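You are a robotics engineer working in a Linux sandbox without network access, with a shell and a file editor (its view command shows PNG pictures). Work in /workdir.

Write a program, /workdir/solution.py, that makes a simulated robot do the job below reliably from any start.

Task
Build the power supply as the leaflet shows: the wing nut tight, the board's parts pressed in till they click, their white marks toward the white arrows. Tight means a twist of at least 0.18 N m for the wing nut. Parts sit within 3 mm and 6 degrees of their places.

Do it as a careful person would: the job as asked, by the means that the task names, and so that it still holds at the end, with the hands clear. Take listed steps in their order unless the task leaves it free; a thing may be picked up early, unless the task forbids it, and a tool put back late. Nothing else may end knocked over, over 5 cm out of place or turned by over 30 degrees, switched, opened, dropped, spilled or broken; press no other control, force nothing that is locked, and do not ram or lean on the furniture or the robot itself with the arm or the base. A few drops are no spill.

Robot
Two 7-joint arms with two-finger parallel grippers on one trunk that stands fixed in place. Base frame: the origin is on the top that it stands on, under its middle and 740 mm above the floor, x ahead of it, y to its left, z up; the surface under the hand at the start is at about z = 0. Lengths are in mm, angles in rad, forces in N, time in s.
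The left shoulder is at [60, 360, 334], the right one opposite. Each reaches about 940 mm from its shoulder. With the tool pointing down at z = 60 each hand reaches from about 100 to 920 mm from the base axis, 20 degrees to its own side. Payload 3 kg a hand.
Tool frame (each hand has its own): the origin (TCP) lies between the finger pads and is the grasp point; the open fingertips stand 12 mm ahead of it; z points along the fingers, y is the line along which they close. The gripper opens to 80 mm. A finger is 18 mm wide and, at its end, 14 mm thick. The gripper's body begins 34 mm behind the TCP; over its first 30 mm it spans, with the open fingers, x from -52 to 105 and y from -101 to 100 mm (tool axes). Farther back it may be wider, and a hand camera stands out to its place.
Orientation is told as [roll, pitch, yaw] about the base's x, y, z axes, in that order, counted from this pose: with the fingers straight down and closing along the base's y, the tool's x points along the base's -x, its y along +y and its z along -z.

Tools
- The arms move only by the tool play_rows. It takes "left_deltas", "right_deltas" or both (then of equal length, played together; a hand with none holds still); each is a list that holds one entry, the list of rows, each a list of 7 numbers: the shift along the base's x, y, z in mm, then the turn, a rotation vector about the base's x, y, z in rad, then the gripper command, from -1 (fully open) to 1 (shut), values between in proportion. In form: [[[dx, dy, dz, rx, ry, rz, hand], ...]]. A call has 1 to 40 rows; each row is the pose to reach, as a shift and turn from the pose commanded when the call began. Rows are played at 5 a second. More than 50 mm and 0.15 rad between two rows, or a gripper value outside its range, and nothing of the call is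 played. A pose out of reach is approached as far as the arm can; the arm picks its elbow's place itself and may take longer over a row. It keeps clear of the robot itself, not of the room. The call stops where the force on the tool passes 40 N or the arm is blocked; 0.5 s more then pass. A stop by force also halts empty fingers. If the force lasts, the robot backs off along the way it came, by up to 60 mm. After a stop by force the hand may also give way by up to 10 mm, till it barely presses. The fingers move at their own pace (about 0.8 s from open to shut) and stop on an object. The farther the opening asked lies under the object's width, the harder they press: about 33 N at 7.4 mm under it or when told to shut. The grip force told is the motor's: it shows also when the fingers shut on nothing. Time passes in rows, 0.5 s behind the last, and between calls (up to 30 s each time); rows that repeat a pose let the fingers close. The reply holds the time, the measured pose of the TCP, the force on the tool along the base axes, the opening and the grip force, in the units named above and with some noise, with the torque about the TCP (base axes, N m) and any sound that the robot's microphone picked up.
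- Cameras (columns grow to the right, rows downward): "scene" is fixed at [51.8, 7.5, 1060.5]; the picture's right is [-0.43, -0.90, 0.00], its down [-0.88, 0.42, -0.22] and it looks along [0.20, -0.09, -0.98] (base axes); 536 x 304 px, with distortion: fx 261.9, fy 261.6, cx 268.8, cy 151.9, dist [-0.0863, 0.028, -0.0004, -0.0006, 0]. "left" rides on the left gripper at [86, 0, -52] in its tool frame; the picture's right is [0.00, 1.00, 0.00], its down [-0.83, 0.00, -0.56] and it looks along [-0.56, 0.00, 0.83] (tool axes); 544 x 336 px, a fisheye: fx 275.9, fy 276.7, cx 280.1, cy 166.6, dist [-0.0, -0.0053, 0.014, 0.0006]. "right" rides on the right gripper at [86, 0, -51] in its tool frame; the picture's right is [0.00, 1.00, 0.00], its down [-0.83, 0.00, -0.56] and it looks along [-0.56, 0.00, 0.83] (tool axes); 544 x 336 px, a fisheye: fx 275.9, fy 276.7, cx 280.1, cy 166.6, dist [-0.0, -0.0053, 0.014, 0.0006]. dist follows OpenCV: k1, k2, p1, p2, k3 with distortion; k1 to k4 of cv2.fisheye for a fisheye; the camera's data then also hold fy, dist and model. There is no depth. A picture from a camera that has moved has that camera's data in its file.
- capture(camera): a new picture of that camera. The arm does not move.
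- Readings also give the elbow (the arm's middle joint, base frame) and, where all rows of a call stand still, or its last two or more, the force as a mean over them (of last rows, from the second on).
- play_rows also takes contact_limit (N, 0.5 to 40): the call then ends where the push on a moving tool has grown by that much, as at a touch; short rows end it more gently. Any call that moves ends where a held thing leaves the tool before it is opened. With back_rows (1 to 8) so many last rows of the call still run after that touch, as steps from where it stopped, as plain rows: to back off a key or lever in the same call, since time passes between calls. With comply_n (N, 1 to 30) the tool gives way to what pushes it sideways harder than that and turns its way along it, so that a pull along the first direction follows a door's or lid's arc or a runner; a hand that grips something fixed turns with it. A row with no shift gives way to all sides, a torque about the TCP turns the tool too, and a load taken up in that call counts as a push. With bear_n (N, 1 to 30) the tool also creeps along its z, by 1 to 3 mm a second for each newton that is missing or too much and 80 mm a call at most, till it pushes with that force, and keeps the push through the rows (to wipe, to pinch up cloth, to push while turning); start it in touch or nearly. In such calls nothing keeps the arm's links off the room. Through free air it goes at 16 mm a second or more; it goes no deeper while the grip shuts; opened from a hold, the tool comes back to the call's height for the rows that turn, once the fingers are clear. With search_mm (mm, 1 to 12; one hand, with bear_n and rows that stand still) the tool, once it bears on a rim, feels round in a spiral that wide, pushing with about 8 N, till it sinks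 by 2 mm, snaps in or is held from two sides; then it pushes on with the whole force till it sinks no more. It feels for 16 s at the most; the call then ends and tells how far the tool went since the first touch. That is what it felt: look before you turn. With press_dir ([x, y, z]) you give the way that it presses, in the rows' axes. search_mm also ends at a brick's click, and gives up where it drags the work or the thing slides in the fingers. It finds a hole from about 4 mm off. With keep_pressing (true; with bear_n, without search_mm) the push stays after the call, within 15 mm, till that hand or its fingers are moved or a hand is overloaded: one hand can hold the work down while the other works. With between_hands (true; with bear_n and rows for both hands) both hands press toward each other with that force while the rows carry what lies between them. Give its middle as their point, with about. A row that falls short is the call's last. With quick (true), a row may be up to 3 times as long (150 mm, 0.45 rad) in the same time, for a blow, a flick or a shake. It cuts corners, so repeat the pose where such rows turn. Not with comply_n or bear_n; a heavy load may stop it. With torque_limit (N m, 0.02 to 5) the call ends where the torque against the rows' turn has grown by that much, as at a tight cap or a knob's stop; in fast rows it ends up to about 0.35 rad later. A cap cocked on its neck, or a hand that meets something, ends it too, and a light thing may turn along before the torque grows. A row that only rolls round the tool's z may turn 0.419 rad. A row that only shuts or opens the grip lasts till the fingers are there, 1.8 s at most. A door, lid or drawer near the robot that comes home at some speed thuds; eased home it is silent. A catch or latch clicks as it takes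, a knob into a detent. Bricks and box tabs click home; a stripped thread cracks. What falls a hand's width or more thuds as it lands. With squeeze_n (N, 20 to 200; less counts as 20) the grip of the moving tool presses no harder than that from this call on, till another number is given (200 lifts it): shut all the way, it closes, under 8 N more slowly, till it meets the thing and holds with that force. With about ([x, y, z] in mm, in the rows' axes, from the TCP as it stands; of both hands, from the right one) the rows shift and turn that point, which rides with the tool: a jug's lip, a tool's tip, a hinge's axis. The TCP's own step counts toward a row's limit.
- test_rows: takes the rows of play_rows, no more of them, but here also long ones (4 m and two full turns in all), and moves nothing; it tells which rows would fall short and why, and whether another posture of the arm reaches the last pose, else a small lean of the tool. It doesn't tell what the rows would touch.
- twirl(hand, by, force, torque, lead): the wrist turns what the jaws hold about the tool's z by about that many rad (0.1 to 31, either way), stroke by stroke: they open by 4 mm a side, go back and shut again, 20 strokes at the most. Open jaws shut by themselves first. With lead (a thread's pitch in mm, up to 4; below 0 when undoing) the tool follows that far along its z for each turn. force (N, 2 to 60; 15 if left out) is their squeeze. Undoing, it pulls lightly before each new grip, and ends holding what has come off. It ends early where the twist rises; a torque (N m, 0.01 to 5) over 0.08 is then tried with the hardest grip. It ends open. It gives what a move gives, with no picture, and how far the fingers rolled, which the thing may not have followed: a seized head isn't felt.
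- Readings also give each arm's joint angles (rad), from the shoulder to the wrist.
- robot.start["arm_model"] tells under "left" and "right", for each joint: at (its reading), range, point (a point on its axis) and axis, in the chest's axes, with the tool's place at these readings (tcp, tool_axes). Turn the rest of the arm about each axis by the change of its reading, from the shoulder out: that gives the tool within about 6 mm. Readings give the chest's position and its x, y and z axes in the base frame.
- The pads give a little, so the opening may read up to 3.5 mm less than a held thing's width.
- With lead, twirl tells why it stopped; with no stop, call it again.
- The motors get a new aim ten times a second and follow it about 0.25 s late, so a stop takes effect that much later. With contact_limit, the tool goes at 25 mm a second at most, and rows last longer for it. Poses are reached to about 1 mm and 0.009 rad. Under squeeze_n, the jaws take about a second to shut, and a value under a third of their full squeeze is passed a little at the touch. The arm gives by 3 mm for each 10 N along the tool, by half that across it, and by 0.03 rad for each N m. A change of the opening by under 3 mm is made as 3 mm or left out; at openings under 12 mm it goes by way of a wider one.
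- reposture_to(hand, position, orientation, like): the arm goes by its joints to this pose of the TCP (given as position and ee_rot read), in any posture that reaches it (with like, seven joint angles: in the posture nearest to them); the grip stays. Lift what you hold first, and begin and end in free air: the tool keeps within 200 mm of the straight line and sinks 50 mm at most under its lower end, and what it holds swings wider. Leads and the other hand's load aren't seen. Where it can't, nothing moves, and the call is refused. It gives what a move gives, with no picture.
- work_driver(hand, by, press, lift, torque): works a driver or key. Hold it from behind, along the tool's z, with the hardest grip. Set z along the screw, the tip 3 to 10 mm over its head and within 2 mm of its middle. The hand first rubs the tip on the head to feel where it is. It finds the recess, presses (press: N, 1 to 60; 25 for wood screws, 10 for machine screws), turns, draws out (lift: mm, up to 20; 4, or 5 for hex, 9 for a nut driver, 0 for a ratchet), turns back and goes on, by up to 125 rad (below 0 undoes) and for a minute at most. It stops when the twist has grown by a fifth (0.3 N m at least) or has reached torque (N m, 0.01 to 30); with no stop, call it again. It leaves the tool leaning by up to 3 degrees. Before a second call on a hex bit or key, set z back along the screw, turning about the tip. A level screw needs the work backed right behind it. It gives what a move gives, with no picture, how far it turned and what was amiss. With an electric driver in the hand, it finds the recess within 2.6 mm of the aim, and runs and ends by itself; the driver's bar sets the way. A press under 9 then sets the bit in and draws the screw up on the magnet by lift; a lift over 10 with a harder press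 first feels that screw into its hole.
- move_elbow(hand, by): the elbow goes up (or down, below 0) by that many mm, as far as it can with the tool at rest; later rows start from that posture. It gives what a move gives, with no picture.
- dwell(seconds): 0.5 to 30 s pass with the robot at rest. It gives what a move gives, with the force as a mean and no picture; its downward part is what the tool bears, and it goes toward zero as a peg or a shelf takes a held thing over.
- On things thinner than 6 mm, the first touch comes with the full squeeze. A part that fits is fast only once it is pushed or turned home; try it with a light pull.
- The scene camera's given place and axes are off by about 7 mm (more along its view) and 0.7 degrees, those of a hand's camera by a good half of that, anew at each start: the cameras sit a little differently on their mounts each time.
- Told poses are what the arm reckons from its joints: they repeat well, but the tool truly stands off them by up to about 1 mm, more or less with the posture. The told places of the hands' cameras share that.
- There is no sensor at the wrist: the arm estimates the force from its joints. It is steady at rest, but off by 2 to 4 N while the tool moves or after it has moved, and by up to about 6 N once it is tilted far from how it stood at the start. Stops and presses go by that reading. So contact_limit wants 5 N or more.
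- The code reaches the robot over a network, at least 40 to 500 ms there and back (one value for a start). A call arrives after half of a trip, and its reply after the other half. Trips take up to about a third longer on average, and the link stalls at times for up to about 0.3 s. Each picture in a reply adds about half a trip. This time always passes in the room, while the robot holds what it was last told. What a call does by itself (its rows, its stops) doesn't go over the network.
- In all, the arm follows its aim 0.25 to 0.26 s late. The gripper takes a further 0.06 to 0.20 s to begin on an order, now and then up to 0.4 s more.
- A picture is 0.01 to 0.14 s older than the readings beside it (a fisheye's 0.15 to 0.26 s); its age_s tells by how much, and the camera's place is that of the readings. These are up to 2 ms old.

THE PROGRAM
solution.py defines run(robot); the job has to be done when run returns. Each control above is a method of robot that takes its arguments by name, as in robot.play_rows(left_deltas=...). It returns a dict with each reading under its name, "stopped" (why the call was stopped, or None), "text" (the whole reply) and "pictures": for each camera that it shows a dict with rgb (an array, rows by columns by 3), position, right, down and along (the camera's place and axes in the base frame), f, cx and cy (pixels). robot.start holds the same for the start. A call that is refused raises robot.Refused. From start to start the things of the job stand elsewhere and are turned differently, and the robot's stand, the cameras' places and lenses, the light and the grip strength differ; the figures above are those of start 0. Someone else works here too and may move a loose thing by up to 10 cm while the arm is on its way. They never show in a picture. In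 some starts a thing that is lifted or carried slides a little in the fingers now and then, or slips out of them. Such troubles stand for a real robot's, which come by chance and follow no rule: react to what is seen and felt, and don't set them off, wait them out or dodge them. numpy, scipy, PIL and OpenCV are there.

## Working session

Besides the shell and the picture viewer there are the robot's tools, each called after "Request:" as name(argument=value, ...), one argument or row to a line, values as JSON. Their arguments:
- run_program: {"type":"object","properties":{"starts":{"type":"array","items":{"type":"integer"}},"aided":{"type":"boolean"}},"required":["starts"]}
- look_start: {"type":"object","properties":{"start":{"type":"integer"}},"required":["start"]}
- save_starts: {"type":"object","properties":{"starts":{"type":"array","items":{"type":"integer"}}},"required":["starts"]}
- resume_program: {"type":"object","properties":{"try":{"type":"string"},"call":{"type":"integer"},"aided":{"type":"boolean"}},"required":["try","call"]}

Start 0 reads:
time: 0.0
left_position: [652.9, -69.8, 246.3]
left_ee_rot: [0.0, 0.0, 0.002]
left_wrist_force: [0.0, 0.0, 0.0]
left_moment: [0.0, 0.0, 0.0]
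left_width: 79.9
left_grip_force: 0.0
left_joint angles: [0.66, 0.663, -0.045, 1.321, 0.03, 1.157, 0.613]
left_elbow: [267.0, 204.0, 531.9]
right_position: [362.4, -451.5, 348.3]
right_ee_rot: [0.0, 0.006, 0.004]
right_wrist_force: [0.0, 0.0, 0.0]
right_moment: [0.0, 0.0, 0.0]
right_width: 79.9
right_grip_force: 0.1
right_joint angles: [-0.288, -0.763, -0.005, 2.709, -0.005, 1.201, -0.293]
right_elbow: [-92.1, -315.1, 619.1]
chest position: [-0.0, -0.1, 334.0]
chest axes: [[1.0, 0.0004, 0.0], [-0.0004, 1.0, 0.0], [0.0, 0.0, 1.0]]
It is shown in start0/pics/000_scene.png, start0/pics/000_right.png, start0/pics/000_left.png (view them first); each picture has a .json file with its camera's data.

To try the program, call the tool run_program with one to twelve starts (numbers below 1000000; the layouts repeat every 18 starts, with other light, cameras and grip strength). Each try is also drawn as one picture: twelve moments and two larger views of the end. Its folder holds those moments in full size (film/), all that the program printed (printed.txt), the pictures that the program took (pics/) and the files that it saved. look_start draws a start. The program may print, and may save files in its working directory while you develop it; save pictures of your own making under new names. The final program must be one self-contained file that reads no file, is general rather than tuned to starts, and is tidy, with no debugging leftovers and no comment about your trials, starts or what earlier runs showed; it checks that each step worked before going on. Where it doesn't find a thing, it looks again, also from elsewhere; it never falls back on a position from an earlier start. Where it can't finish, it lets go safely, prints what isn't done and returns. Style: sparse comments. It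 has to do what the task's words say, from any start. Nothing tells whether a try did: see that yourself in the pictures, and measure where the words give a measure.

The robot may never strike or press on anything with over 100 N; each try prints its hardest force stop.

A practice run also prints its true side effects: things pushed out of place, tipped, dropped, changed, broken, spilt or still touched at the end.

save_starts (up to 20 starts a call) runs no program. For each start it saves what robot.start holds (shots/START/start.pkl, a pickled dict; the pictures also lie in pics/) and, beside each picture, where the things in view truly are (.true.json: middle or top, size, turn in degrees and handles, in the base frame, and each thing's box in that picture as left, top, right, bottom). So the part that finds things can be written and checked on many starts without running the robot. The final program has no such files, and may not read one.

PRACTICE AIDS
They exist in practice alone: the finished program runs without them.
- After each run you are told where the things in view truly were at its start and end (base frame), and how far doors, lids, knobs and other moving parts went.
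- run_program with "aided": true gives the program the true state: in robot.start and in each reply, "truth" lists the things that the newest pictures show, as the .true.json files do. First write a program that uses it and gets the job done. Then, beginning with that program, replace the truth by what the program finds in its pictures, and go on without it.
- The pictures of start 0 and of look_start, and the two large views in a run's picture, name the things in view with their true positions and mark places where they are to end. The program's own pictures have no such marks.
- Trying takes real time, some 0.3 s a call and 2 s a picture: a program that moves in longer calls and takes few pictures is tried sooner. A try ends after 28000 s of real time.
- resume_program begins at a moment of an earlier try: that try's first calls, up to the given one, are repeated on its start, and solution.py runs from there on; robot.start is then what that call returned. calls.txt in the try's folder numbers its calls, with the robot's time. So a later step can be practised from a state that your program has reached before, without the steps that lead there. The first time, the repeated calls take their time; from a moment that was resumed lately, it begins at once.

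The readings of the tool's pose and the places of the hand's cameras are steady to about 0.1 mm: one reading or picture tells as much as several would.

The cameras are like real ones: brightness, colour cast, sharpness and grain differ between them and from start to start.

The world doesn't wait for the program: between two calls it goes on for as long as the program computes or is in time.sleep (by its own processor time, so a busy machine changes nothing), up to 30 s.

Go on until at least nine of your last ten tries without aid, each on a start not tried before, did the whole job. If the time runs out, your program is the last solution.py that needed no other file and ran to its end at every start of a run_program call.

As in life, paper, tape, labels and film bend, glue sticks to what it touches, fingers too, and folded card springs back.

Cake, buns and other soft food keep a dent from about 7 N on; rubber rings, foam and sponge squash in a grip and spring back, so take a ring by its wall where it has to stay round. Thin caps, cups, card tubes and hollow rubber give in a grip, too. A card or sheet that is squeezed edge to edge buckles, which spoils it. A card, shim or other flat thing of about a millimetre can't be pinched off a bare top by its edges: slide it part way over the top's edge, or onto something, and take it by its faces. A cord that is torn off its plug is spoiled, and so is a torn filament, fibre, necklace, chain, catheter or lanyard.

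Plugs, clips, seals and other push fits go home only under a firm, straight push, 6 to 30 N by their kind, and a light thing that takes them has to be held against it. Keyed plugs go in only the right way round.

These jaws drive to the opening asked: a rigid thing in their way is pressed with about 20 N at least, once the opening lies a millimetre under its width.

```bash
cd /workdir; ls -laR . | head -50; cat start0/pics/*.json; nproc; free -g; python3 -c "import cv2, scipy, numpy, sys; print(cv2.__version__, scipy.__version__, numpy.__version__, sys.version)"
```

```text
.:
total 16
drwxr-xr-x  4 agent agent 4096 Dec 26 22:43 .
drwxr-xr-x 22 root  root  4096 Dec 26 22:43 ..
drwxr-xr-x  2 agent agent 4096 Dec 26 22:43 pics
drwxr-xr-x  3 agent agent 4096 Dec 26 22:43 start0

./pics:
total 8
drwxr-xr-x 2 agent agent 4096 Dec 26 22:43 .
drwxr-xr-x 4 agent agent 4096 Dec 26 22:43 ..

./start0:
total 12
drwxr-xr-x 3 agent agent 4096 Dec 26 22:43 .
drwxr-xr-x 4 agent agent 4096 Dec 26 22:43 ..
drwxr-xr-x 2 agent agent 4096 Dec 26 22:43 pics

./start0/pics:
total 796
drwxr-xr-x 2 agent agent   4096 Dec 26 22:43 .
drwxr-xr-x 3 agent agent   4096 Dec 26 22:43 ..
-rw-r--r-- 1 agent agent    265 Jan  1  1970 000_left.json
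-rw-r--r-- 1 agent agent 285168 Jan  1  1970 000_left.png
-rw-r--r-- 1 agent agent    266 Jan  1  1970 000_right.json
-rw-r--r-- 1 agent agent 255616 Jan  1  1970 000_right.png
-rw-r--r-- 1 agent agent    272 Jan  1  1970 000_scene.json
-rw-r--r-- 1 agent agent 247037 Jan  1  1970 000_scene.png
{"position": [566.2, -70.6, 298.0], "right": [-0.0015, 1.0, 0.0015], "down": [0.8271, 0.0004, 0.5622], "along": [0.5622, 0.0021, -0.8271], "f": 275.9, "cx": 280.1, "cy": 166.6, "fy": 276.7, "dist": [-0.0, -0.0053, 0.014, 0.0006], "model": "fisheye", "age_s": 0.188}{"position": [276.7, -452.3, 399.0], "right": [-0.0043, 1.0, 0.0016], "down": [0.8304, 0.0026, 0.5572], "along": [0.5572, 0.0038, -0.8304], "f": 275.9, "cx": 280.1, "cy": 166.6, "fy": 276.7, "dist": [-0.0, -0.0053, 0.014, 0.0006], "model": "fisheye", "age_s": 0.217}{"position": [51.8, 7.5, 1060.5], "right": [-0.4345, -0.9007, 0.0], "down": [-0.8791, 0.4241, -0.2177], "along": [0.1961, -0.0946, -0.976], "f": 261.9, "cx": 268.8, "cy": 151.9, "fy": 261.6, "dist": [-0.0863, 0.028, -0.0004, -0.0006, 0], "model": "radial", "age_s": 0.041}2
               total        used        free      shared  buff/cache   available
Mem:               3           0           3           0           0           3
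Swap:              0           0           0
4.12.0 1.16.1 2.3.5 3.13.15 (main, Aug  5 2026, 12:25:43) [GCC 15.3.0]
```

View /workdir/start0/pics/000_scene.png

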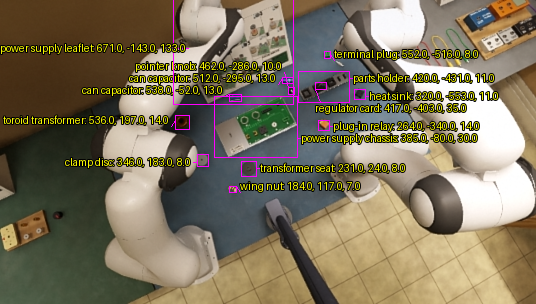

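View /workdir/start0/pics/000_left.png

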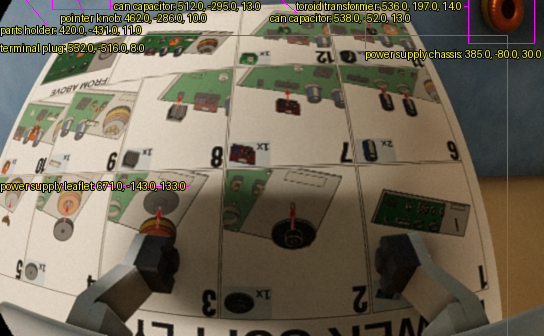

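View /workdir/start0/pics/000_right.png

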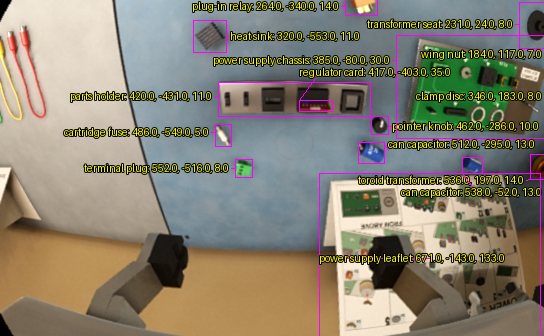

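Request:
save_starts(
  starts=[0,1,2,3,4,5,6,7,8,9,10,11,12,13,14,15,16,17],
)

```text
shots/0: start.pkl, pics/000_scene.true.json, pics/000_right.true.json, pics/000_left.true.json
shots/1: start.pkl, pics/000_scene.true.json, pics/000_right.true.json, pics/000_left.true.json
shots/2: start.pkl, pics/000_scene.true.json, pics/000_right.true.json, pics/000_left.true.json
shots/3: start.pkl, pics/000_scene.true.json, pics/000_right.true.json, pics/000_left.true.json
shots/4: start.pkl, pics/000_scene.true.json, pics/000_right.true.json, pics/000_left.true.json
shots/5: start.pkl, pics/000_scene.true.json, pics/000_right.true.json, pics/000_left.true.json
shots/6: start.pkl, pics/000_scene.true.json, pics/000_right.true.json, pics/000_left.true.json
shots/7: start.pkl, pics/000_scene.true.json, pics/000_right.true.json, pics/000_left.true.json
shots/8: start.pkl, pics/000_scene.true.json, pics/000_right.true.json, pics/000_left.true.json
shots/9: start.pkl, pics/000_scene.true.json, pics/000_right.true.json, pics/000_left.true.json
shots/10: start.pkl, pics/000_scene.true.json, pics/000_right.true.json, pics/000_left.true.json
shots/11: start.pkl, pics/000_scene.true.json, pics/000_right.true.json, pics/000_left.true.json
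shots/12: start.pkl, pics/000_scene.true.json, pics/000_right.true.json, pics/000_left.true.json
shots/13: start.pkl, pics/000_scene.true.json, pics/000_right.true.json, pics/000_left.true.json
shots/14: start.pkl, pics/000_scene.true.json, pics/000_right.true.json, pics/000_left.true.json
shots/15: start.pkl, pics/000_scene.true.json, pics/000_right.true.json, pics/000_left.true.json
shots/16: start.pkl, pics/000_scene.true.json, pics/000_right.true.json, pics/000_left.true.json
shots/17: start.pkl, pics/000_scene.true.json, pics/000_right.true.json, pics/000_left.true.json
```

Request:
look_start(
  start=1,
)

```text
time: 0.0
left_position: [546.5, 331.4, 287.3]
left_ee_rot: [0.0, 0.0, 0.002]
left_wrist_force: [0.0, 0.0, 0.0]
left_moment: [0.0, 0.0, 0.0]
left_width: 79.9
left_grip_force: 0.0
left_joint angles: [0.028, -0.126, 0.03, 2.337, 0.005, 0.929, 0.056]
left_elbow: [101.9, 356.0, 658.0]
right_position: [528.9, -220.7, 295.3]
right_ee_rot: [0.0, 0.0, 0.002]
right_wrist_force: [0.0, 0.0, 0.0]
right_moment: [0.0, 0.0, 0.0]
right_width: 79.9
right_grip_force: 0.0
right_joint angles: [0.206, -0.131, 0.08, 2.321, 0.012, 0.951, 0.278]
right_elbow: [98.0, -344.7, 658.3]
chest position: [0.2, 0.1, 334.0]
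chest axes: [[1.0, 0.0004, 0.0], [-0.0004, 1.0, 0.0], [0.0, 0.0, 1.0]]
pictures: runs/002_start1/pics/000_scene.png, runs/002_start1/pics/000_right.png, runs/002_start1/pics/000_left.png
```

```bash
cd /workdir; ls -R shots/0; for c in scene left right; do python3 -m json.tool --compact shots/0/pics/000_$c.true.json; echo; done; python3 -c "
import pickle
d=pickle.load(open('shots/0/start.pkl','rb'))
for k,v in d.items():
    if k=='pictures':
        for c,p in v.items(): print(c,{a:(b if a!='rgb' else b.shape) for a,b in p.items()})
    else: print(k,repr(v))
"
```

```text
shots/0:
pics
start.pkl

shots/0/pics:
000_left.json
000_left.png
000_left.true.json
000_right.json
000_right.png
000_right.true.json
000_scene.json
000_scene.png
000_scene.true.json
{"time_s":0.0,"things":[{"name":"transformer seat","centre":[231.0,24.0,8.0],"size":[58.0,58.0,16.0],"yaw":139.0,"tilt":0,"foot_top_z":[0.0,16.0],"box":[241,161,256,176]},{"name":"toroid transformer","centre":[536.0,197.0,14.0],"size":[58.0,58.0,28.0],"yaw":49.0,"tilt":0,"foot_top_z":[0.0,28.0],"box":[175,115,189,129]},{"name":"clamp disc","centre":[346.0,183.0,8.0],"size":[50.0,50.0,15.0],"yaw":-91.0,"tilt":0,"foot_top_z":[0.0,15.0],"box":[197,154,208,166]},{"name":"wing nut","centre":[184.0,117.0,7.0],"size":[34.0,14.0,17.0],"yaw":-140.0,"tilt":90,"foot_top_z":[0.0,14.0],"box":[229,186,236,192]},{"name":"can capacitor","centre":[512.0,-295.0,13.0],"size":[25.0,25.0,47.0],"yaw":-115.0,"tilt":90,"foot_top_z":[0.0,25.0],"box":[282,77,293,83]},{"name":"can capacitor","centre":[538.0,-52.0,13.0],"size":[25.0,25.0,47.0],"yaw":71.0,"tilt":90,"foot_top_z":[0.0,25.0],"box":[229,94,241,101]},{"name":"regulator card","centre":[417.0,-403.0,35.0],"size":[44.0,6.0,42.0],"yaw":-90.0,"tilt":2,"foot_top_z":[14.0,56.0],"box":[315,82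,326,89]},{"name":"heat sink","centre":[320.0,-553.0,11.0],"size":[30.0,21.0,30.0],"yaw":-148.0,"tilt":90,"foot_top_z":[0.0,21.0],"box":[354,89,365,99]},{"name":"cartridge fuse","centre":[486.0,-549.0,5.0],"size":[38.0,10.0,10.0],"yaw":-155.0,"tilt":0,"foot_top_z":[0.0,10.0]},{"name":"plug-in relay","centre":[264.0,-340.0,14.0],"size":[28.0,28.0,36.0],"yaw":25.0,"tilt":90,"foot_top_z":[0.0,28.0],"box":[318,120,329,130]},{"name":"pointer knob","centre":[462.0,-286.0,10.0],"size":[24.0,24.0,20.0],"yaw":-93.0,"tilt":0,"foot_top_z":[0.0,20.0],"box":[288,87,294,94]},{"name":"terminal plug","centre":[552.0,-516.0,8.0],"size":[24.0,15.0,26.0],"yaw":-17.0,"tilt":90,"foot_top_z":[0.0,15.0],"box":[324,51,330,58]},{"name":"power supply leaflet","centre":[671.0,-143.0,133.0],"size":[420.0,193.0,265.0],"yaw":-88.0,"tilt":0,"foot_top_z":[0.0,265.0],"box":[173,-6,293,104]},{"name":"parts holder","centre":[420.0,-431.0,11.0],"size":[230.0,52.0,22.0],"yaw":-90.0,"tilt":0,"foot_top_z":[0.0,22.0],"box":[298,71,349,102]},{"name":"power supply chassis","centre":[385.0,-80.0,30.0],"size":[320.0,150.0,59.0],"yaw":-90.0,"tilt":0,"foot_top_z":[0.0,59.0],"box":[214,96,297,157]}]}

{"time_s":0.0,"things":[{"name":"transformer seat","centre":[231.0,24.0,8.0],"size":[58.0,58.0,16.0],"yaw":139.0,"tilt":0,"foot_top_z":[0.0,16.0]},{"name":"toroid transformer","centre":[536.0,197.0,14.0],"size":[58.0,58.0,28.0],"yaw":49.0,"tilt":0,"foot_top_z":[0.0,28.0],"box":[468,-30,534,43]},{"name":"clamp disc","centre":[346.0,183.0,8.0],"size":[50.0,50.0,15.0],"yaw":-91.0,"tilt":0,"foot_top_z":[0.0,15.0]},{"name":"wing nut","centre":[184.0,117.0,7.0],"size":[34.0,14.0,17.0],"yaw":-140.0,"tilt":90,"foot_top_z":[0.0,14.0]},{"name":"can capacitor","centre":[512.0,-295.0,13.0],"size":[25.0,25.0,47.0],"yaw":-115.0,"tilt":90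,"foot_top_z":[0.0,25.0],"box":[52,-45,110,9]},{"name":"can capacitor","centre":[538.0,-52.0,13.0],"size":[25.0,25.0,47.0],"yaw":71.0,"tilt":90,"foot_top_z":[0.0,25.0],"box":[270,-47,322,-10]},{"name":"regulator card","centre":[417.0,-403.0,35.0],"size":[44.0,6.0,42.0],"yaw":-90.0,"tilt":2,"foot_top_z":[14.0,56.0]},{"name":"heat sink","centre":[320.0,-553.0,11.0],"size":[30.0,21.0,30.0],"yaw":-148.0,"tilt":90,"foot_top_z":[0.0,21.0]},{"name":"cartridge fuse","centre":[486.0,-549.0,5.0],"size":[38.0,10.0,10.0],"yaw":-155.0,"tilt":0,"foot_top_z":[0.0,10.0]},{"name":"plug-in relay","centre":[264.0,-340.0,14.0],"size":[28.0,28.0,36.0],"yaw":25.0,"tilt":90,"foot_top_z":[0.0,28.0]},{"name":"pointer knob","centre":[462.0,-286.0,10.0],"size":[24.0,24.0,20.0],"yaw":-93.0,"tilt":0,"foot_top_z":[0.0,20.0],"box":[60,-84,106,-40]},{"name":"terminal plug","centre":[552.0,-516.0,8.0],"size":[24.0,15.0,26.0],"yaw":-17.0,"tilt":90,"foot_top_z":[0.0,15.0],"box":[-27,34,-1,65]},{"name":"power supply leaflet","centre":[671.0,-143.0,133.0],"size":[420.0,193.0,265.0],"yaw":-88.0,"tilt":0,"foot_top_z":[0.0,265.0],"box":[-30,35,507,340]},{"name":"parts holder","centre":[420.0,-431.0,11.0],"size":[230.0,52.0,22.0],"yaw":-90.0,"tilt":0,"foot_top_z":[0.0,22.0],"box":[-2,-121,95,-31]},{"name":"power supply chassis","centre":[385.0,-80.0,30.0],"size":[320.0,150.0,59.0],"yaw":-90.0,"tilt":0,"foot_top_z":[0.0,59.0],"box":[85,-135,453,-62]}]}

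{"time_s":0.0,"things":[{"name":"transformer seat","centre":[231.0,24.0,8.0],"size":[58.0,58.0,16.0],"yaw":139.0,"tilt":0,"foot_top_z":[0.0,16.0],"box":[519,2,554,48]},{"name":"toroid transformer","centre":[536.0,197.0,14.0],"size":[58.0,58.0,28.0],"yaw":49.0,"tilt":0,"foot_top_z":[0.0,28.0],"box":[530,154,550,179]},{"name":"clamp disc","centre":[346.0,183.0,8.0],"size":[50.0,50.0,15.0],"yaw":-91.0,"tilt":0,"foot_top_z":[0.0,15.0],"box":[556,79,577,108]},{"name":"wing nut","centre":[184.0,117.0,7.0],"size":[34.0,14.0,17.0],"yaw":-140.0,"tilt":90,"foot_top_z":[0.0,14.0],"box":[561,0,578,25]},{"name":"can capacitor","centre":[512.0,-295.0,13.0],"size":[25.0,25.0,47.0],"yaw":-115.0,"tilt":90,"foot_top_z":[0.0,25.0],"box":[358,142,384,163]},{"name":"can capacitor","centre":[538.0,-52.0,13.0],"size":[25.0,25.0,47.0],"yaw":71.0,"tilt":90,"foot_top_z":[0.0,25.0],"box":[462,157,482,173]},{"name":"regulator card","centre":[417.0,-403.0,35.0],"size":[44.0,6.0,42.0],"yaw":-90.0,"tilt":2,"foot_top_z":[14.0,56.0],"box":[299,100,332,111]},{"name":"heat sink","centre":[320.0,-553.0,11.0],"size":[30.0,21.0,30.0],"yaw":-148.0,"tilt":90,"foot_top_z":[0.0,21.0],"box":[193,20,226,52]},{"name":"cartridge fuse","centre":[486.0,-549.0,5.0],"size":[38.0,10.0,10.0],"yaw":-155.0,"tilt":0,"foot_top_z":[0.0,10.0],"box":[215,124,231,146]},{"name":"plug-in relay","centre":[264.0,-340.0,14.0],"size":[28.0,28.0,36.0],"yaw":25.0,"tilt":90,"foot_top_z":[0.0,28.0],"box":[345,-17,377,15]},{"name":"pointer knob","centre":[462.0,-286.0,10.0],"size":[24.0,24.0,20.0],"yaw":-93.0,"tilt":0,"foot_top_z":[0.0,20.0],"box":[371,116,388,134]},{"name":"terminal plug","centre":[552.0,-516.0,8.0],"size":[24.0,15.0,26.0],"yaw":-17.0,"tilt":90,"foot_top_z":[0.0,15.0],"box":[235,159,252,177]},{"name":"power supply leaflet","centre":[671.0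,-143.0,133.0],"size":[420.0,193.0,265.0],"yaw":-88.0,"tilt":0,"foot_top_z":[0.0,265.0],"box":[319,173,540,343]},{"name":"parts holder","centre":[420.0,-431.0,11.0],"size":[230.0,52.0,22.0],"yaw":-90.0,"tilt":0,"foot_top_z":[0.0,22.0],"box":[218,82,370,116]},{"name":"power supply chassis","centre":[385.0,-80.0,30.0],"size":[320.0,150.0,59.0],"yaw":-90.0,"tilt":0,"foot_top_z":[0.0,59.0],"box":[396,35,554,138]}]}

stopped None
text 'time: 0.0\nleft_position: [652.9, -69.8, 246.3]\nleft_ee_rot: [0.0, 0.0, 0.002]\nleft_wrist_force: [0.0, 0.0, 0.0]\nleft_moment: [0.0, 0.0, 0.0]\nleft_width: 79.9\nleft_grip_force: 0.0\nleft_joint angles: [0.66, 0.663, -0.045, 1.321, 0.03, 1.157, 0.613]\nleft_elbow: [267.0, 204.0, 531.9]\nright_position: [362.4, -451.5, 348.3]\nright_ee_rot: [0.0, 0.006, 0.004]\nright_wrist_force: [0.0, 0.0, 0.0]\nright_moment: [0.0, 0.0, 0.0]\nright_width: 79.9\nright_grip_force: 0.1\nright_joint angles: [-0.288, -0.763, -0.005, 2.709, -0.005, 1.201, -0.293]\nright_elbow: [-92.1, -315.1, 619.1]\nchest position: [-0.0, -0.1, 334.0]\nchest axes: [[1.0, 0.0004, 0.0], [-0.0004, 1.0, 0.0], [0.0, 0.0, 1.0]]'
time 0.0
left_position [652.9, -69.8, 246.3]
left_ee_rot [0.0, 0.0, 0.002]
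left_wrist_force [0.0, 0.0, 0.0]
left_moment [0.0, 0.0, 0.0]
left_width 79.9
left_grip_force 0.0
left_joint angles [0.66, 0.663, -0.045, 1.321, 0.03, 1.157, 0.613]
left_elbow [267.0, 204.0, 531.9]
right_position [362.4, -451.5, 348.3]
right_ee_rot [0.0, 0.006, 0.004]
right_wrist_force [0.0, 0.0, 0.0]
right_moment [0.0, 0.0, 0.0]
right_width 79.9
right_grip_force 0.1
right_joint angles [-0.288, -0.763, -0.005, 2.709, -0.005, 1.201, -0.293]
right_elbow [-92.1, -315.1, 619.1]
chest position [-0.0, -0.1, 334.0]
chest axes [[1.0, 0.0004, 0.0], [-0.0004, 1.0, 0.0], [0.0, 0.0, 1.0]]
scene {'position': array([  51.8,    7.5, 1060.5]), 'right': array([-0.4345, -0.9007,  0.    ]), 'down': array([-0.8791,  0.4241, -0.2177]), 'along': array([ 0.1961, -0.0946, -0.976 ]), 'f': 261.9, 'cx': 268.8, 'cy': 151.9, 'fy': 261.6, 'dist': array([-0.0863,  0.028 , -0.0004, -0.0006,  0.    ]), 'model': 'radial', 'age_s': 0.041, 'rgb': (304, 536, 3)}
right {'position': array([ 276.7, -452.3,  399. ]), 'right': array([-0.0043,  1.    ,  0.0016]), 'down': array([0.8304, 0.0026, 0.5572]), 'along': array([ 0.5572,  0.0038, -0.8304]), 'f': 275.9, 'cx': 280.1, 'cy': 166.6, 'fy': 276.7, 'dist': array([-0.    , -0.0053,  0.014 ,  0.0006]), 'model': 'fisheye', 'age_s': 0.217, 'rgb': (336, 544, 3)}
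left {'position': array([566.2, -70.6, 298. ]), 'right': array([-0.0015,  1.    ,  0.0015]), 'down': array([8.271e-01, 4.000e-04, 5.622e-01]), 'along': array([ 0.5622,  0.0021, -0.8271]), 'f': 275.9, 'cx': 280.1, 'cy': 166.6, 'fy': 276.7, 'dist': array([-0.    , -0.0053,  0.014 ,  0.0006]), 'model': 'fisheye', 'age_s': 0.188, 'rgb': (336, 544, 3)}
arm_model {'left': {'at': [0.66043, 0.66375, -0.04538, 1.32156, 0.03037, 1.1568, 0.61313], 'range': [[-2.86234, 2.86234], [-1.72788, 1.72788], [-2.86234, 2.86234], [0.10472, 3.03687], [-2.86234, 2.86234], [-0.57596, 3.12414], [-3.64774, 2.07694]], 'point': [[60.0, 360.0, 0.0], [60.0, 360.0, 0.0], [213.8, 240.6, 248.9], [267.3, 203.7, 198.1], [580.7, -19.5, 119.2], [580.7, -19.5, 119.2], [652.8, -70.1, 12.2]], 'axis': [[0.0, 0.0, -1.0], [0.6134, 0.7898, 0.0], [-0.4866, 0.3779, -0.7876], [0.5845, 0.8109, 0.028], [-0.7492, 0.5262, 0.4021], [0.5748, 0.8183, 0.0002], [-0.0003, -0.0001, 1.0]], 'slides': [False, False, False, False, False, False, False], 'tcp': [652.8, -70.1, -87.8], 'tool_axes': [[-1.0, -0.0007, -0.0003], [-0.0007, 1.0, 0.0001], [0.0003, 0.0001, -1.0]]}, 'right': {'at': [-0.28763, -0.76323, -0.00576, 2.7084, -0.00541, 1.20131, -0.29339], 'range': [[-2.86234, 2.86234], [-1.72788, 1.72788], [-2.86234, 2.86234], [0.10472, 3.03687], [-2.86234, 2.86234], [-0.57596, 3.12414], [-3.64774, 2.07694]], 'point': [[60.0, -360.0, 0.0], [60.0, -360.0, 0.0], [-149.5, -298.0, 228.4], [-92.4, -315.4, 285.4], [278.8, -426.6, 221.7], [278.8, -426.6, 221.7], [362.6, -451.7, 114.3]], 'axis': [[0.0, 0.0, 1.0], [0.2838, 0.9589, 0.0], [-0.6628, 0.1961, 0.7226], [0.2877, 0.9577, 0.0039], [0.8918, -0.2664, -0.3658], [0.2858, 0.9583, -0.001], [-0.0051, 0.0004, -1.0]], 'slides': [False, False, False, False, False, False, False], 'tcp': [362.1, -451.7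, 14.3], 'tool_axes': [[-1.0, -0.0036, 0.0051], [-0.0036, 1.0, 0.0004], [-0.0051, 0.0004, -1.0]]}}
```

View /workdir/runs/002_start1/pics/000_scene.png

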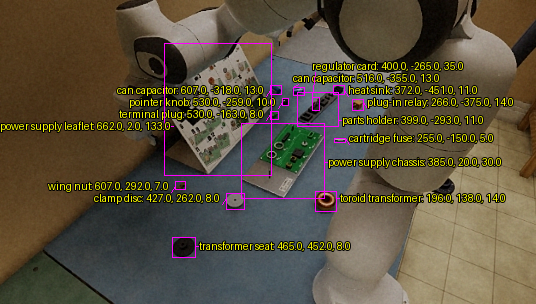

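```bash
cd /workdir; mkdir -p tmp; cat > mont.py <<'E'
import cv2, numpy as np, sys
def mont(files, out, cols=3, scale=1.0, labels=None):
    ims=[cv2.imread(f) if isinstance(f,str) else f for f in files]
    if scale!=1: ims=[cv2.resize(i,None,fx=scale,fy=scale,interpolation=cv2.INTER_CUBIC) for i in ims]
    h=max(i.shape[0] for i in ims); w=max(i.shape[1] for i in ims)
    rows=(len(ims)+cols-1)//cols
    M=np.zeros((rows*h,cols*w,3),np.uint8)
    for k,i in enumerate(ims):
        r,c=divmod(k,cols); M[r*h:r*h+i.shape[0],c*w:c*w+i.shape[1]]=i
        t=labels[k] if labels else str(k)
        cv2.putText(M,t,(c*w+3,r*h+14),0,0.5,(0,255,255),1)
    cv2.imwrite(out,M)
if __name__=='__main__':
    mont(sys.argv[4:],sys.argv[1],int(sys.argv[2]),float(sys.argv[3]))
E
python3 mont.py tmp/a.png 3 1 $(for i in 0 1 2 3 4 5 6 7 8; do echo shots/$i/pics/000_scene.png; done)
python3 mont.py tmp/b.png 3 1 $(for i in 9 10 11 12 13 14 15 16 17; do echo shots/$i/pics/000_scene.png; done)
python3 - <<'E'
import json,pickle
for s in range(18):
    d=pickle.load(open(f'shots/{s}/start.pkl','rb'))
    print(s,d['left_position'],d['left_ee_rot'],d['right_position'],d['right_ee_rot'],d['pictures']['scene']['position'],[ (p['rgb'].shape[:2],p['f'],p.get('model')) for p in d['pictures'].values()], d['chest position'])
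names=None
for s in range(18):
    T=json.load(open(f'shots/{s}/pics/000_scene.true.json'))['things']
    print(s,' | '.join(f"{t['name'].split()[-1][:5]} {t['centre'][0]:.0f},{t['centre'][1]:.0f} {t['yaw']:.0f}/{t['tilt']}" for t in T))
E
```

```text
0 [652.9, -69.8, 246.3] [0.0, 0.0, 0.002] [362.4, -451.5, 348.3] [0.0, 0.006, 0.004] [  51.8    7.5 1060.5] [((304, 536), 261.9, 'radial'), ((336, 544), 275.9, 'fisheye'), ((336, 544), 275.9, 'fisheye')] [-0.0, -0.1, 334.0]
1 [546.5, 331.4, 287.3] [0.0, 0.0, 0.002] [528.9, -220.7, 295.3] [0.0, 0.0, 0.002] [ 59.9 726.2 760.1] [((304, 536), 320.2, 'radial'), ((336, 544), 275.9, 'fisheye'), ((336, 544), 275.9, 'fisheye')] [0.2, 0.1, 334.0]
2 [551.7, -94.4, 311.9] [0.0, 0.0, 0.002] [320.4, -421.2, 323.5] [0.0, 0.0, 0.0] [ -39.    -6.5 1120.6] [((304, 536), 335.2, 'radial'), ((336, 544), 275.9, 'fisheye'), ((336, 544), 275.9, 'fisheye')] [-0.1, -0.0, 334.0]
3 [552.1, 223.9, 285.4] [0.0, 0.0, 0.0] [580.7, -200.3, 261.2] [-0.002, 0.0, 0.0] [  29.5    1.8 1125.7] [((304, 536), 336.2, 'radial'), ((336, 544), 275.9, 'fisheye'), ((336, 544), 275.9, 'fisheye')] [0.2, 0.1, 333.9]
4 [637.2, 258.3, 349.5] [0.0, 0.0, 0.0] [592.0, -188.3, 266.8] [0.0, -0.002, 0.002] [  97.7 -815.1  647.4] [((304, 536), 358.0, 'radial'), ((336, 544), 275.9, 'fisheye'), ((336, 544), 275.9, 'fisheye')] [-0.1, 0.0, 334.0]
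5 [551.1, 132.1, 288.7] [-0.002, 0.0, 0.004] [570.1, -389.5, 249.7] [0.0, 0.0, 0.003] [  65.7 -883.1  710.4] [((304, 536), 323.8, 'radial'), ((336, 544), 275.9, 'fisheye'), ((336, 544), 275.9, 'fisheye')] [0.1, -0.0, 334.0]
6 [625.7, 123.6, 242.0] [0.0, 0.0, 0.0] [476.8, -351.8, 277.9] [0.0, 0.0, 0.0] [-96.9 -32.3 889.5] [((304, 536), 214.0, 'radial'), ((336, 544), 275.9, 'fisheye'), ((336, 544), 275.9, 'fisheye')] [0.1, -0.0, 334.3]
7 [533.5, 205.1, 244.9] [0.0, 0.0, 0.002] [546.4, -229.7, 334.4] [0.0, 0.0, 0.0] [ 102.1 -732.5  679. ] [((304, 536), 301.0, 'radial'), ((336, 544), 275.9, 'fisheye'), ((336, 544), 275.9, 'fisheye')] [-0.1, 0.1, 334.1]
8 [522.7, 239.0, 329.0] [0.0, -0.003, -0.007] [583.4, -360.1, 269.3] [0.0, 0.0, 0.0] [ -77.    18.8 1102.2] [((304, 536), 270.6, 'radial'), ((336, 544), 275.9, 'fisheye'), ((336, 544), 275.9, 'fisheye')] [0.0, 0.0, 333.9]
9 [543.8, 73.9, 298.3] [0.0, 0.0, -0.002] [567.2, -354.3, 270.2] [0.0, 0.0, 0.0] [ 182.3 -903.8  690.5] [((304, 536), 277.3, 'radial'), ((336, 544), 275.9, 'fisheye'), ((336, 544), 275.9, 'fisheye')] [0.1, -0.1, 333.9]
10 [599.6, 225.3, 332.4] [0.0, 0.0, 0.0] [571.6, -287.9, 284.9] [0.0, 0.0, 0.0] [  86.9 -814.8  731.8] [((304, 536), 304.7, 'radial'), ((336, 544), 275.9, 'fisheye'), ((336, 544), 275.9, 'fisheye')] [0.0, -0.1, 334.1]
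11 [560.1, 370.6, 261.0] [0.0, 0.002, 0.002] [613.5, -195.9, 320.4] [0.0, 0.0, 0.002] [-93.1   2.5 886. ] [((304, 536), 197.1, 'radial'), ((336, 544), 275.9, 'fisheye'), ((336, 544), 275.9, 'fisheye')] [0.1, 0.0, 334.0]
12 [492.8, 305.9, 297.5] [0.0, 0.0, 0.0] [621.7, -160.4, 326.3] [0.0, 0.0, 0.0] [104.2 609.9 745.3] [((304, 536), 327.8, 'radial'), ((336, 544), 275.9, 'fisheye'), ((336, 544), 275.9, 'fisheye')] [0.2, 0.1, 333.8]
13 [626.2, 261.4, 244.3] [0.0, 0.002, 0.0] [511.1, -222.5, 305.9] [0.0, 0.0, 0.0] [  -8.8  -42.4 1125.2] [((304, 536), 280.2, 'radial'), ((336, 544), 275.9, 'fisheye'), ((336, 544), 275.9, 'fisheye')] [0.0, 0.1, 334.1]
14 [562.6, 332.8, 303.0] [0.0, 0.0, 0.002] [493.8, -179.3, 337.9] [0.0, 0.0, 0.0] [-217.7  161.9 1442.5] [((304, 536), 375.3, 'radial'), ((336, 544), 275.9, 'fisheye'), ((336, 544), 275.9, 'fisheye')] [-0.1, 0.0, 334.1]
15 [492.3, 252.5, 283.7] [0.002, 0.002, -0.002] [630.6, -175.1, 289.4] [0.0, 0.002, 0.0] [-90.8  -3.8 888.1] [((304, 536), 264.2, 'radial'), ((336, 544), 275.9, 'fisheye'), ((336, 544), 275.9, 'fisheye')] [-0.1, -0.1, 334.0]
16 [583.8, 332.7, 247.1] [0.0, 0.0, 0.0] [537.0, -178.4, 260.6] [0.0, 0.0, 0.0] [  56.1 -744.2  747.3] [((304, 536), 325.1, 'radial'), ((336, 544), 275.9, 'fisheye'), ((336, 544), 275.9, 'fisheye')] [0.1, 0.0, 334.0]
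17 [664.4, 130.7, 336.9] [0.005, 0.002, -0.004] [562.0, -293.7, 287.6] [0.0, 0.0, 0.0] [  54.6 -715.7  816. ] [((304, 536), 304.5, 'radial'), ((336, 544), 275.9, 'fisheye'), ((336, 544), 275.9, 'fisheye')] [0.1, 0.3, 334.1]
0 seat 231,24 139/0 | trans 536,197 49/0 | disc 346,183 -91/0 | nut 184,117 -140/90 | capac 512,-295 -115/90 | capac 538,-52 71/90 | card 417,-403 -90/2 | sink 320,-553 -148/90 | fuse 486,-549 -155/0 | relay 264,-340 25/90 | knob 462,-286 -93/0 | plug 552,-516 -17/90 | leafl 671,-143 -88/0 | holde 420,-431 -90/0 | chass 385,-80 -90/0
1 seat 465,452 172/0 | trans 196,138 -172/0 | disc 427,262 26/0 | nut 607,292 82/90 | capac 607,-318 -22/90 | capac 516,-355 -137/90 | card 400,-265 -98/2 | sink 372,-451 170/90 | fuse 255,-150 30/0 | relay 266,-375 73/90 | knob 530,-259 169/0 | plug 530,-163 162/90 | holde 399,-293 -98/0 | leafl 662,2 -89/0 | chass 385,20 -90/0
2 seat 381,259 14/0 | trans 290,140 -106/0 | disc 497,302 46/0 | nut 133,-35 92/90 | capac 419,48 49/90 | capac 104,-224 -158/90 | card 261,-345 -91/2 | sink 132,-149 92/90 | fuse 159,-464 117/0 | relay 325,-534 88/90 | knob 502,-393 -6/0 | plug 386,-259 -76/90 | leafl 571,5 -89/0 | holde 264,-373 -91/0 | chass 285,-80 -90/0
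3 seat 196,264 125/0 | trans 353,283 166/0 | disc 564,366 171/0 | nut 308,378 -143/90 | capac 546,-396 60/90 | capac 175,-266 97/90 | card 317,-275 -83/2 | sink 447,-44 81/90 | fuse 431,-164 -176/0 | relay 441,-286 -178/90 | knob 533,-322 170/0 | plug 235,-24 67/90 | leafl 590,-12 -92/0 | holde 323,-303 -83/0 | chass 335,20 -90/0
4 seat 400,422 -179/0 | trans 259,367 -52/0 | disc 375,259 -73/0 | nut 218,-11 73/90 | capac 526,-177 146/90 | capac 520,8 159/90 | card 346,-266 -83/2 | sink 592,-216 -62/90 | fuse 540,-403 98/0 | relay 504,-132 96/90 | knob 502,-314 92/0 | plug 259,-197 52/90 | leafl 672,55 -90/0 | holde 352,-293 -83/0 | chass 385,20 -90/0
5 seat 207,229 120/0 | trans 634,255 -22/0 | disc 421,231 20/0 | nut 348,172 151/90 | capac 235,-334 40/90 | capac 545,-388 52/90 | card 357,-316 -90/2 | sink 467,-228 105/90 | fuse 294,-508 -121/0 | relay 536,-451 -32/90 | knob 293,-378 29/0 | plug 264,-240 166/90 | leafl 662,-74 -89/0 | holde 360,-344 -90/0 | chass 385,-30 -90/0
6 seat 324,280 96/0 | trans 468,117 2/0 | disc 281,155 129/0 | nut 505,262 -94/90 | capac 475,-100 -162/90 | capac 436,-535 -134/90 | card 291,-369 -91/2 | sink 188,-112 -29/90 | fuse 350,-468 -77/0 | relay 357,-592 65/90 | knob 488,-379 -71/0 | plug 254,-530 105/90 | leafl 617,-63 -89/0 | holde 294,-397 -91/0 | chass 335,-80 -90/0
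7 seat 318,323 -49/0 | trans 511,280 80/0 | disc 520,19 -156/0 | nut 406,229 41/90 | capac 520,-375 55/90 | capac 211,0 -83/90 | card 422,-278 -93/2 | sink 535,-186 18/90 | fuse 292,-335 38/0 | relay 464,-274 -7/90 | knob 621,-328 -149/0 | plug 291,-387 120/90 | leafl 674,0 -90/0 | chass 385,20 -90/0 | holde 423,-306 -93/0
8 seat 105,240 71/0 | trans 356,389 101/0 | disc 523,229 156/0 | nut 546,353 16/90 | capac 73,-196 125/90 | capac 173,-281 105/90 | card 257,-267 -90/2 | sink 367,-266 -99/90 | fuse 306,-314 -61/0 | relay 269,-424 -78/108 | knob 529,-375 44/0 | plug 174,-142 -157/90 | leafl 559,-47 -84/0 | holde 260,-295 -90/0
9 seat 497,267 163/0 | trans 165,-53 -157/0 | disc 407,179 -177/0 | capac 200,-370 -2/90 | capac 526,-211 -94/90 | card 372,-384 -89/2 | sink 209,-532 -147/90 | fuse 452,-378 35/0 | relay 516,-404 123/90 | knob 182,-261 102/0 | plug 344,-499 -2/90 | leafl 667,-59 -87/0 | holde 375,-412 -89/0 | chass 385,-80 -90/0
10 seat 289,243 62/0 | trans 307,341 -161/0 | disc 457,49 3/0 | nut 610,217 166/90 | capac 147,-120 42/90 | capac 434,-301 -147/90 | card 247,-361 -60/2 | sink 406,-243 -11/90 | fuse 504,-272 175/0 | relay 242,-232 61/90 | knob 448,-169 -166/0 | plug 452,-506 -44/90 | leafl 617,-35 -90/0 | holde 264,-384 -60/0 | chass 335,-30 -90/0
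11 seat 525,260 55/0 | trans 150,178 -3/0 | disc 325,247 -71/0 | nut 345,452 176/90 | capac 111,-62 112/90 | capac 122,-153 -40/90 | card 257,-267 -90/2 | sink 411,-207 -119/90 | fuse 432,-95 48/0 | relay 187,-221 88/90 | knob 322,-353 -1/0 | plug 310,-278 8/90 | leafl 562,-74 -90/0
12 seat 470,257 76/0 | trans 147,75 -115/0 | disc 305,338 49/0 | nut 305,224 -91/90 | capac 405,-196 121/90 | capac 403,-269 99/90 | card 307,-267 -90/2 | sink 207,-125 -81/90 | fuse 251,-306 -82/0 | relay 448,80 104/90 | knob 417,-381 138/0 | plug 446,-35 164/90 | leafl 617,-26 -92/0 | chass 335,20 -90/0
13 seat 237,163 129/0 | trans 376,171 -98/0 | disc 153,58 165/0 | nut 519,315 -152/90 | capac 344,-284 46/90 | capac 395,-559 -10/90 | card 263,-384 -85/2 | sink 378,-369 -92/90 | fuse 446,-439 117/0 | relay 159,-60 -71/90 | knob 460,-337 -156/0 | plug 245,-576 158/90 | leafl 527,-35 -88/0 | chass 285,-80 -90/0 | holde 268,-412 -85/0
14 seat 62,188 59/0 | trans 406,319 89/0 | disc 423,141 14/0 | nut 264,247 -141/90 | capac 314,-419 -78/90 | capac 405,-414 -91/90 | card 198,-308 -78/2 | sink 301,-192 -132/90 | fuse 451,-232 -152/0 | relay 405,-62 -43/90 | knob 391,-185 109/0 | plug 179,-171 -141/90 | leafl 579,89 -90/0 | chass 285,20 -90/0
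15 seat 295,305 165/0 | trans 413,280 -100/0 | disc 303,452 -46/0 | nut 429,376 95/90 | capac 544,-381 -24/90 | capac 184,-280 -9/90 | card 385,-315 -88/2 | sink 284,-277 175/90 | fuse 514,-293 -86/0 | relay 263,-97 102/90 | knob 559,-205 -125/0 | plug 349,-438 63/64 | leafl 628,118 -92/0 | chass 385,20 -90/0 | holde 389,-343 -88/0
16 seat 285,374 159/0 | trans 467,280 -99/0 | disc 492,385 162/0 | nut 384,234 -22/90 | capac 433,-270 168/90 | capac 442,76 -166/90 | card 274,-266 -92/2 | sink 554,-196 -77/90 | fuse 464,-327 164/0 | relay 463,-63 -98/90 | knob 420,-460 -151/0 | plug 321,-218 150/90 | leafl 618,96 -90/0 | chass 335,20 -90/0 | holde 275,-294 -92/0
17 seat 548,364 52/0 | trans 190,65 58/0 | disc 407,184 60/0 | nut 502,115 100/90 | capac 531,-111 -102/90 | capac 580,-485 -127/90 | card 353,-365 -82/2 | sink 254,-250 84/90 | fuse 437,-440 13/0 | relay 441,-330 150/90 | knob 189,-481 -47/0 | plug 541,-240 134/90 | leafl 681,-72 -90/0 | holde 360,-392 -82/0 | chass 385,-80 -90/0
```

View /workdir/tmp/a.png

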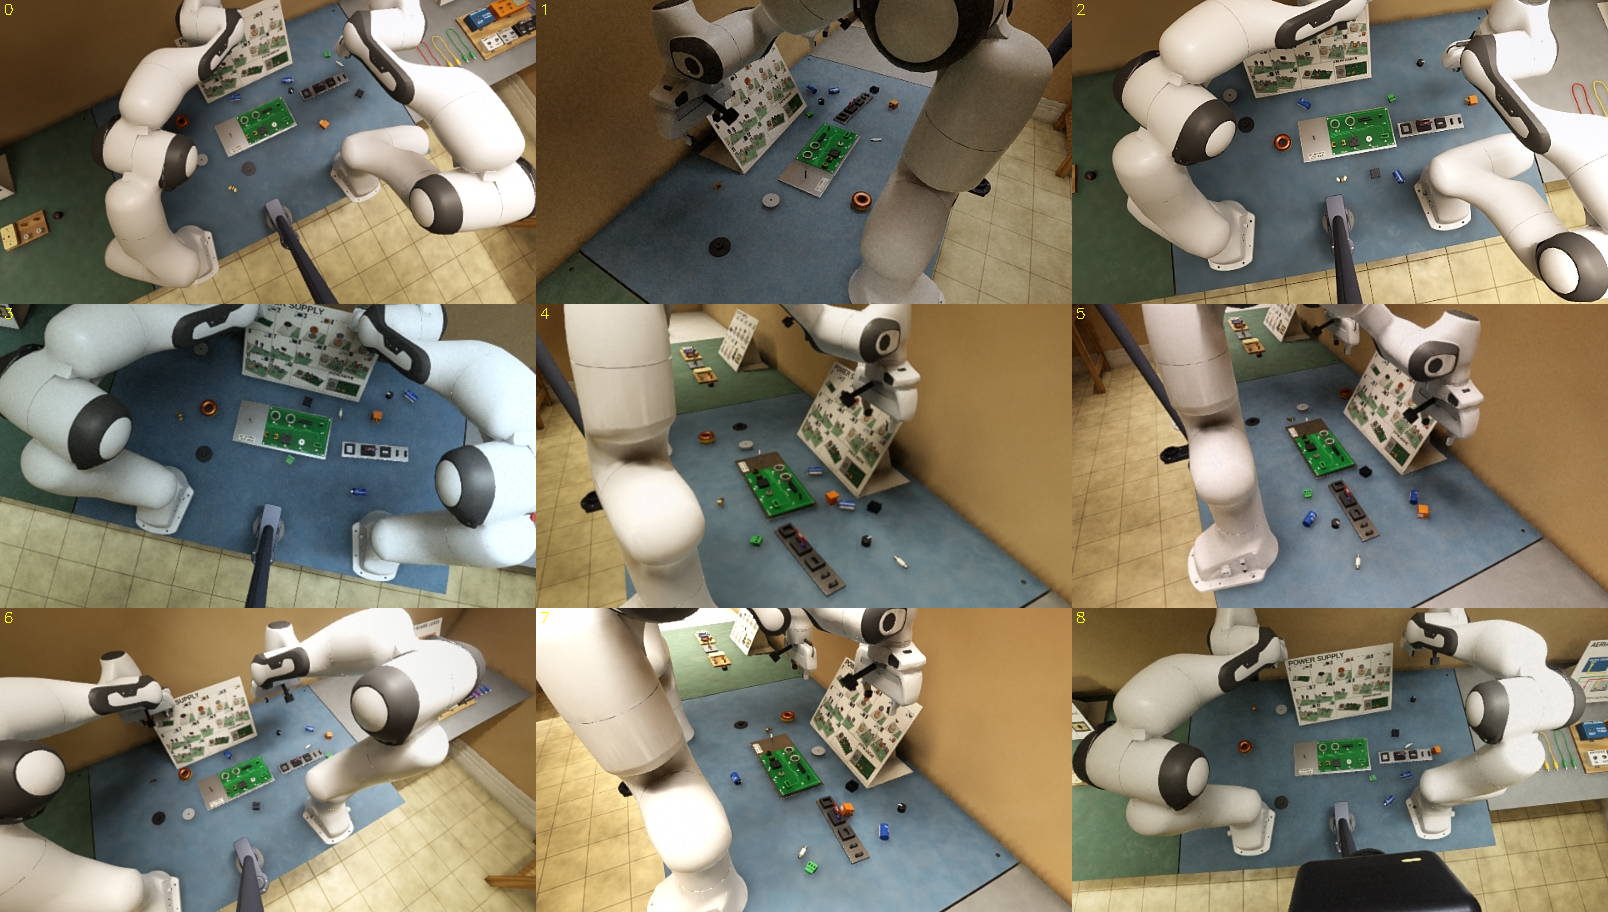

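View /workdir/tmp/b.png

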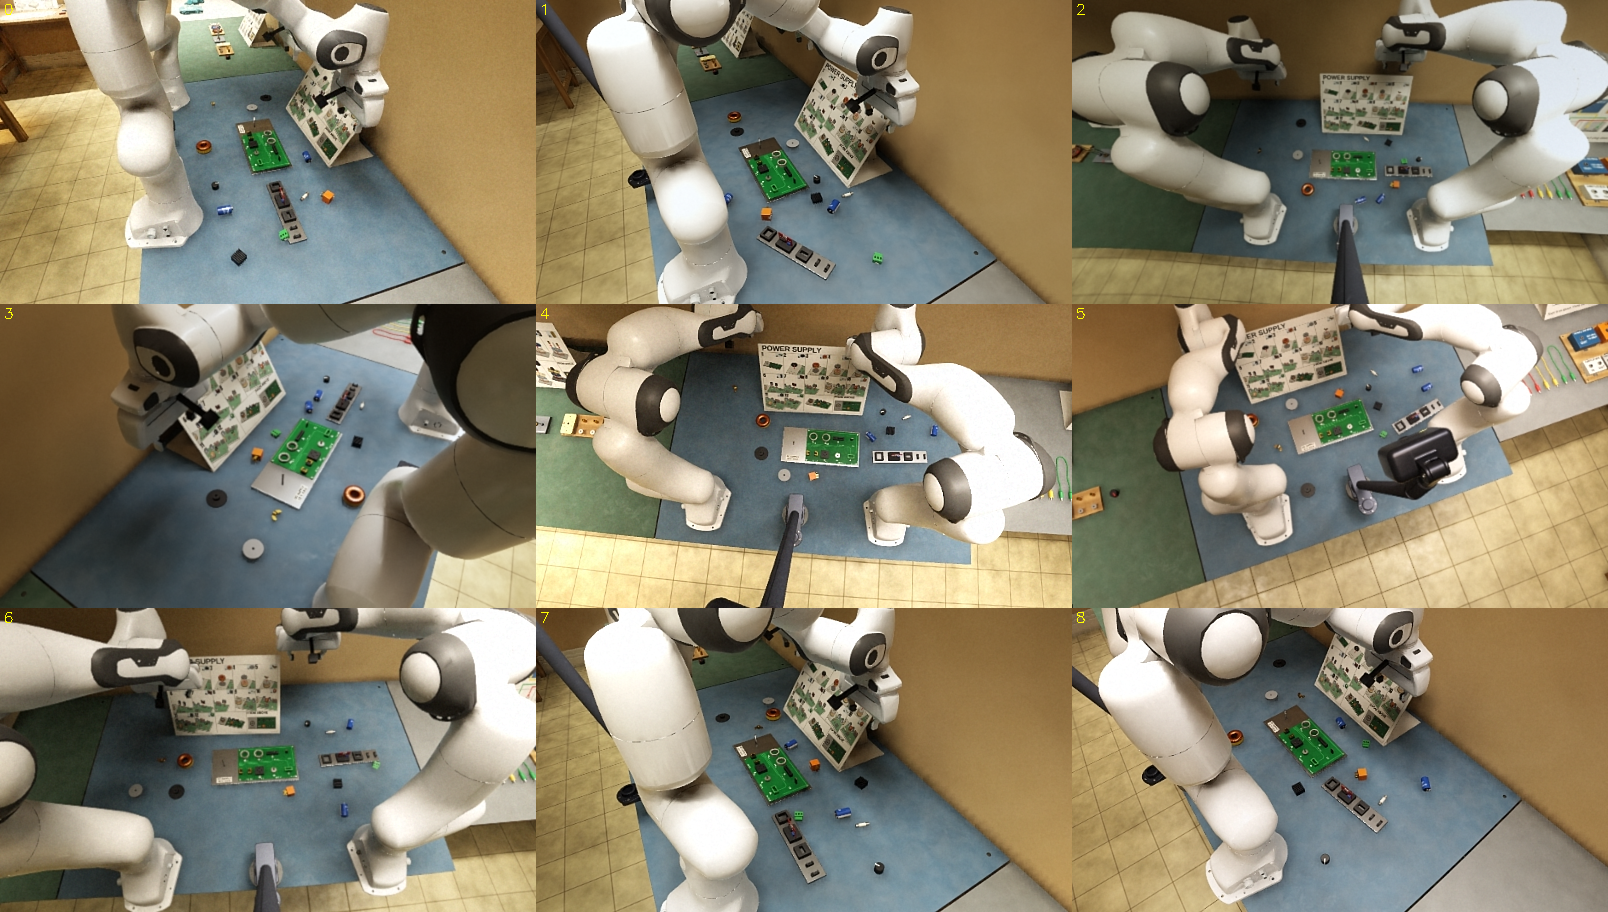

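```bash
cd /workdir; cat > solution.py <<'E'
import numpy as np, time, pickle
from scipy.spatial.transform import Rotation as Rot
R0=np.diag([-1.,1,-1])
def rpy2R(r): return Rot.from_euler('xyz',r).as_matrix()@R0
def Ry(a): return Rot.from_euler('y',a,degrees=True).as_matrix()
def Rz(a): return Rot.from_euler('z',a,degrees=True).as_matrix()
def Rx(a): return Rot.from_euler('x',a,degrees=True).as_matrix()
def run(robot):
    last=[robot.start]
    print([a for a in dir(robot) if not a.startswith('_')])
    T={t['name']:t for t in robot.start['truth']} if isinstance(robot.start['truth'],list) else None
    print(robot.start['truth'])
    cmd={h:[np.array(robot.start[h+'_position']),rpy2R(robot.start[h+'_ee_rot'])] for h in('left','right')}
    def go(h,p,R,g=-1):
        p0,Ra=cmd[h]; d=np.array(p)-p0; rv=Rot.from_matrix(R@Ra.T).as_rotvec()
        n=int(max(1,np.ceil(np.linalg.norm(d)/45),np.ceil(np.linalg.norm(rv)/0.14)))
        rows=[[*(d*k/n),*(rv*k/n),g] for k in list(range(1,n+1))+[n]]
        t=time.time()
        r=robot.play_rows(**{h+'_deltas':[[[float(x) for x in q] for q in rows]]})
        print(h,p,n,time.time()-t,list(r['pictures']),{k:v for k,v in r.items() if k not in('pictures','text','truth')})
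        print(r['text'])
        cmd[h]=[np.array(p,float),R]; last[0]=r
    def cam(h,c,R):
        go(h,np.array(c)-R@np.array([86,0,-52.]),R)
        t=time.time(); r=robot.capture(camera=h); print('cap',time.time()-t,list(r))
    go('left',[620,-70,350],R0)
    go('left',[350,100,350],R0)
    R=Ry(-26)@R0
    cam('left',[400,-143,290],R)
    for y in(-30,-143,-256):
        for (x,z) in((520,260),(480,190)):
            cam('left',[x,y,z],R)
    go('left',[400,-80,250],R0)
    R=Ry(34)@R0
    cam('left',[385,-80,280],R)
    cam('left',[385,-140,190],R)
    cam('left',[385,-60,190],R)
    cam('left',[385,20,190],R)
    cam('left',[270,-120,150],R0)
    cam('left',[270,0,150],R0)
E
```

```text
(no output)
```

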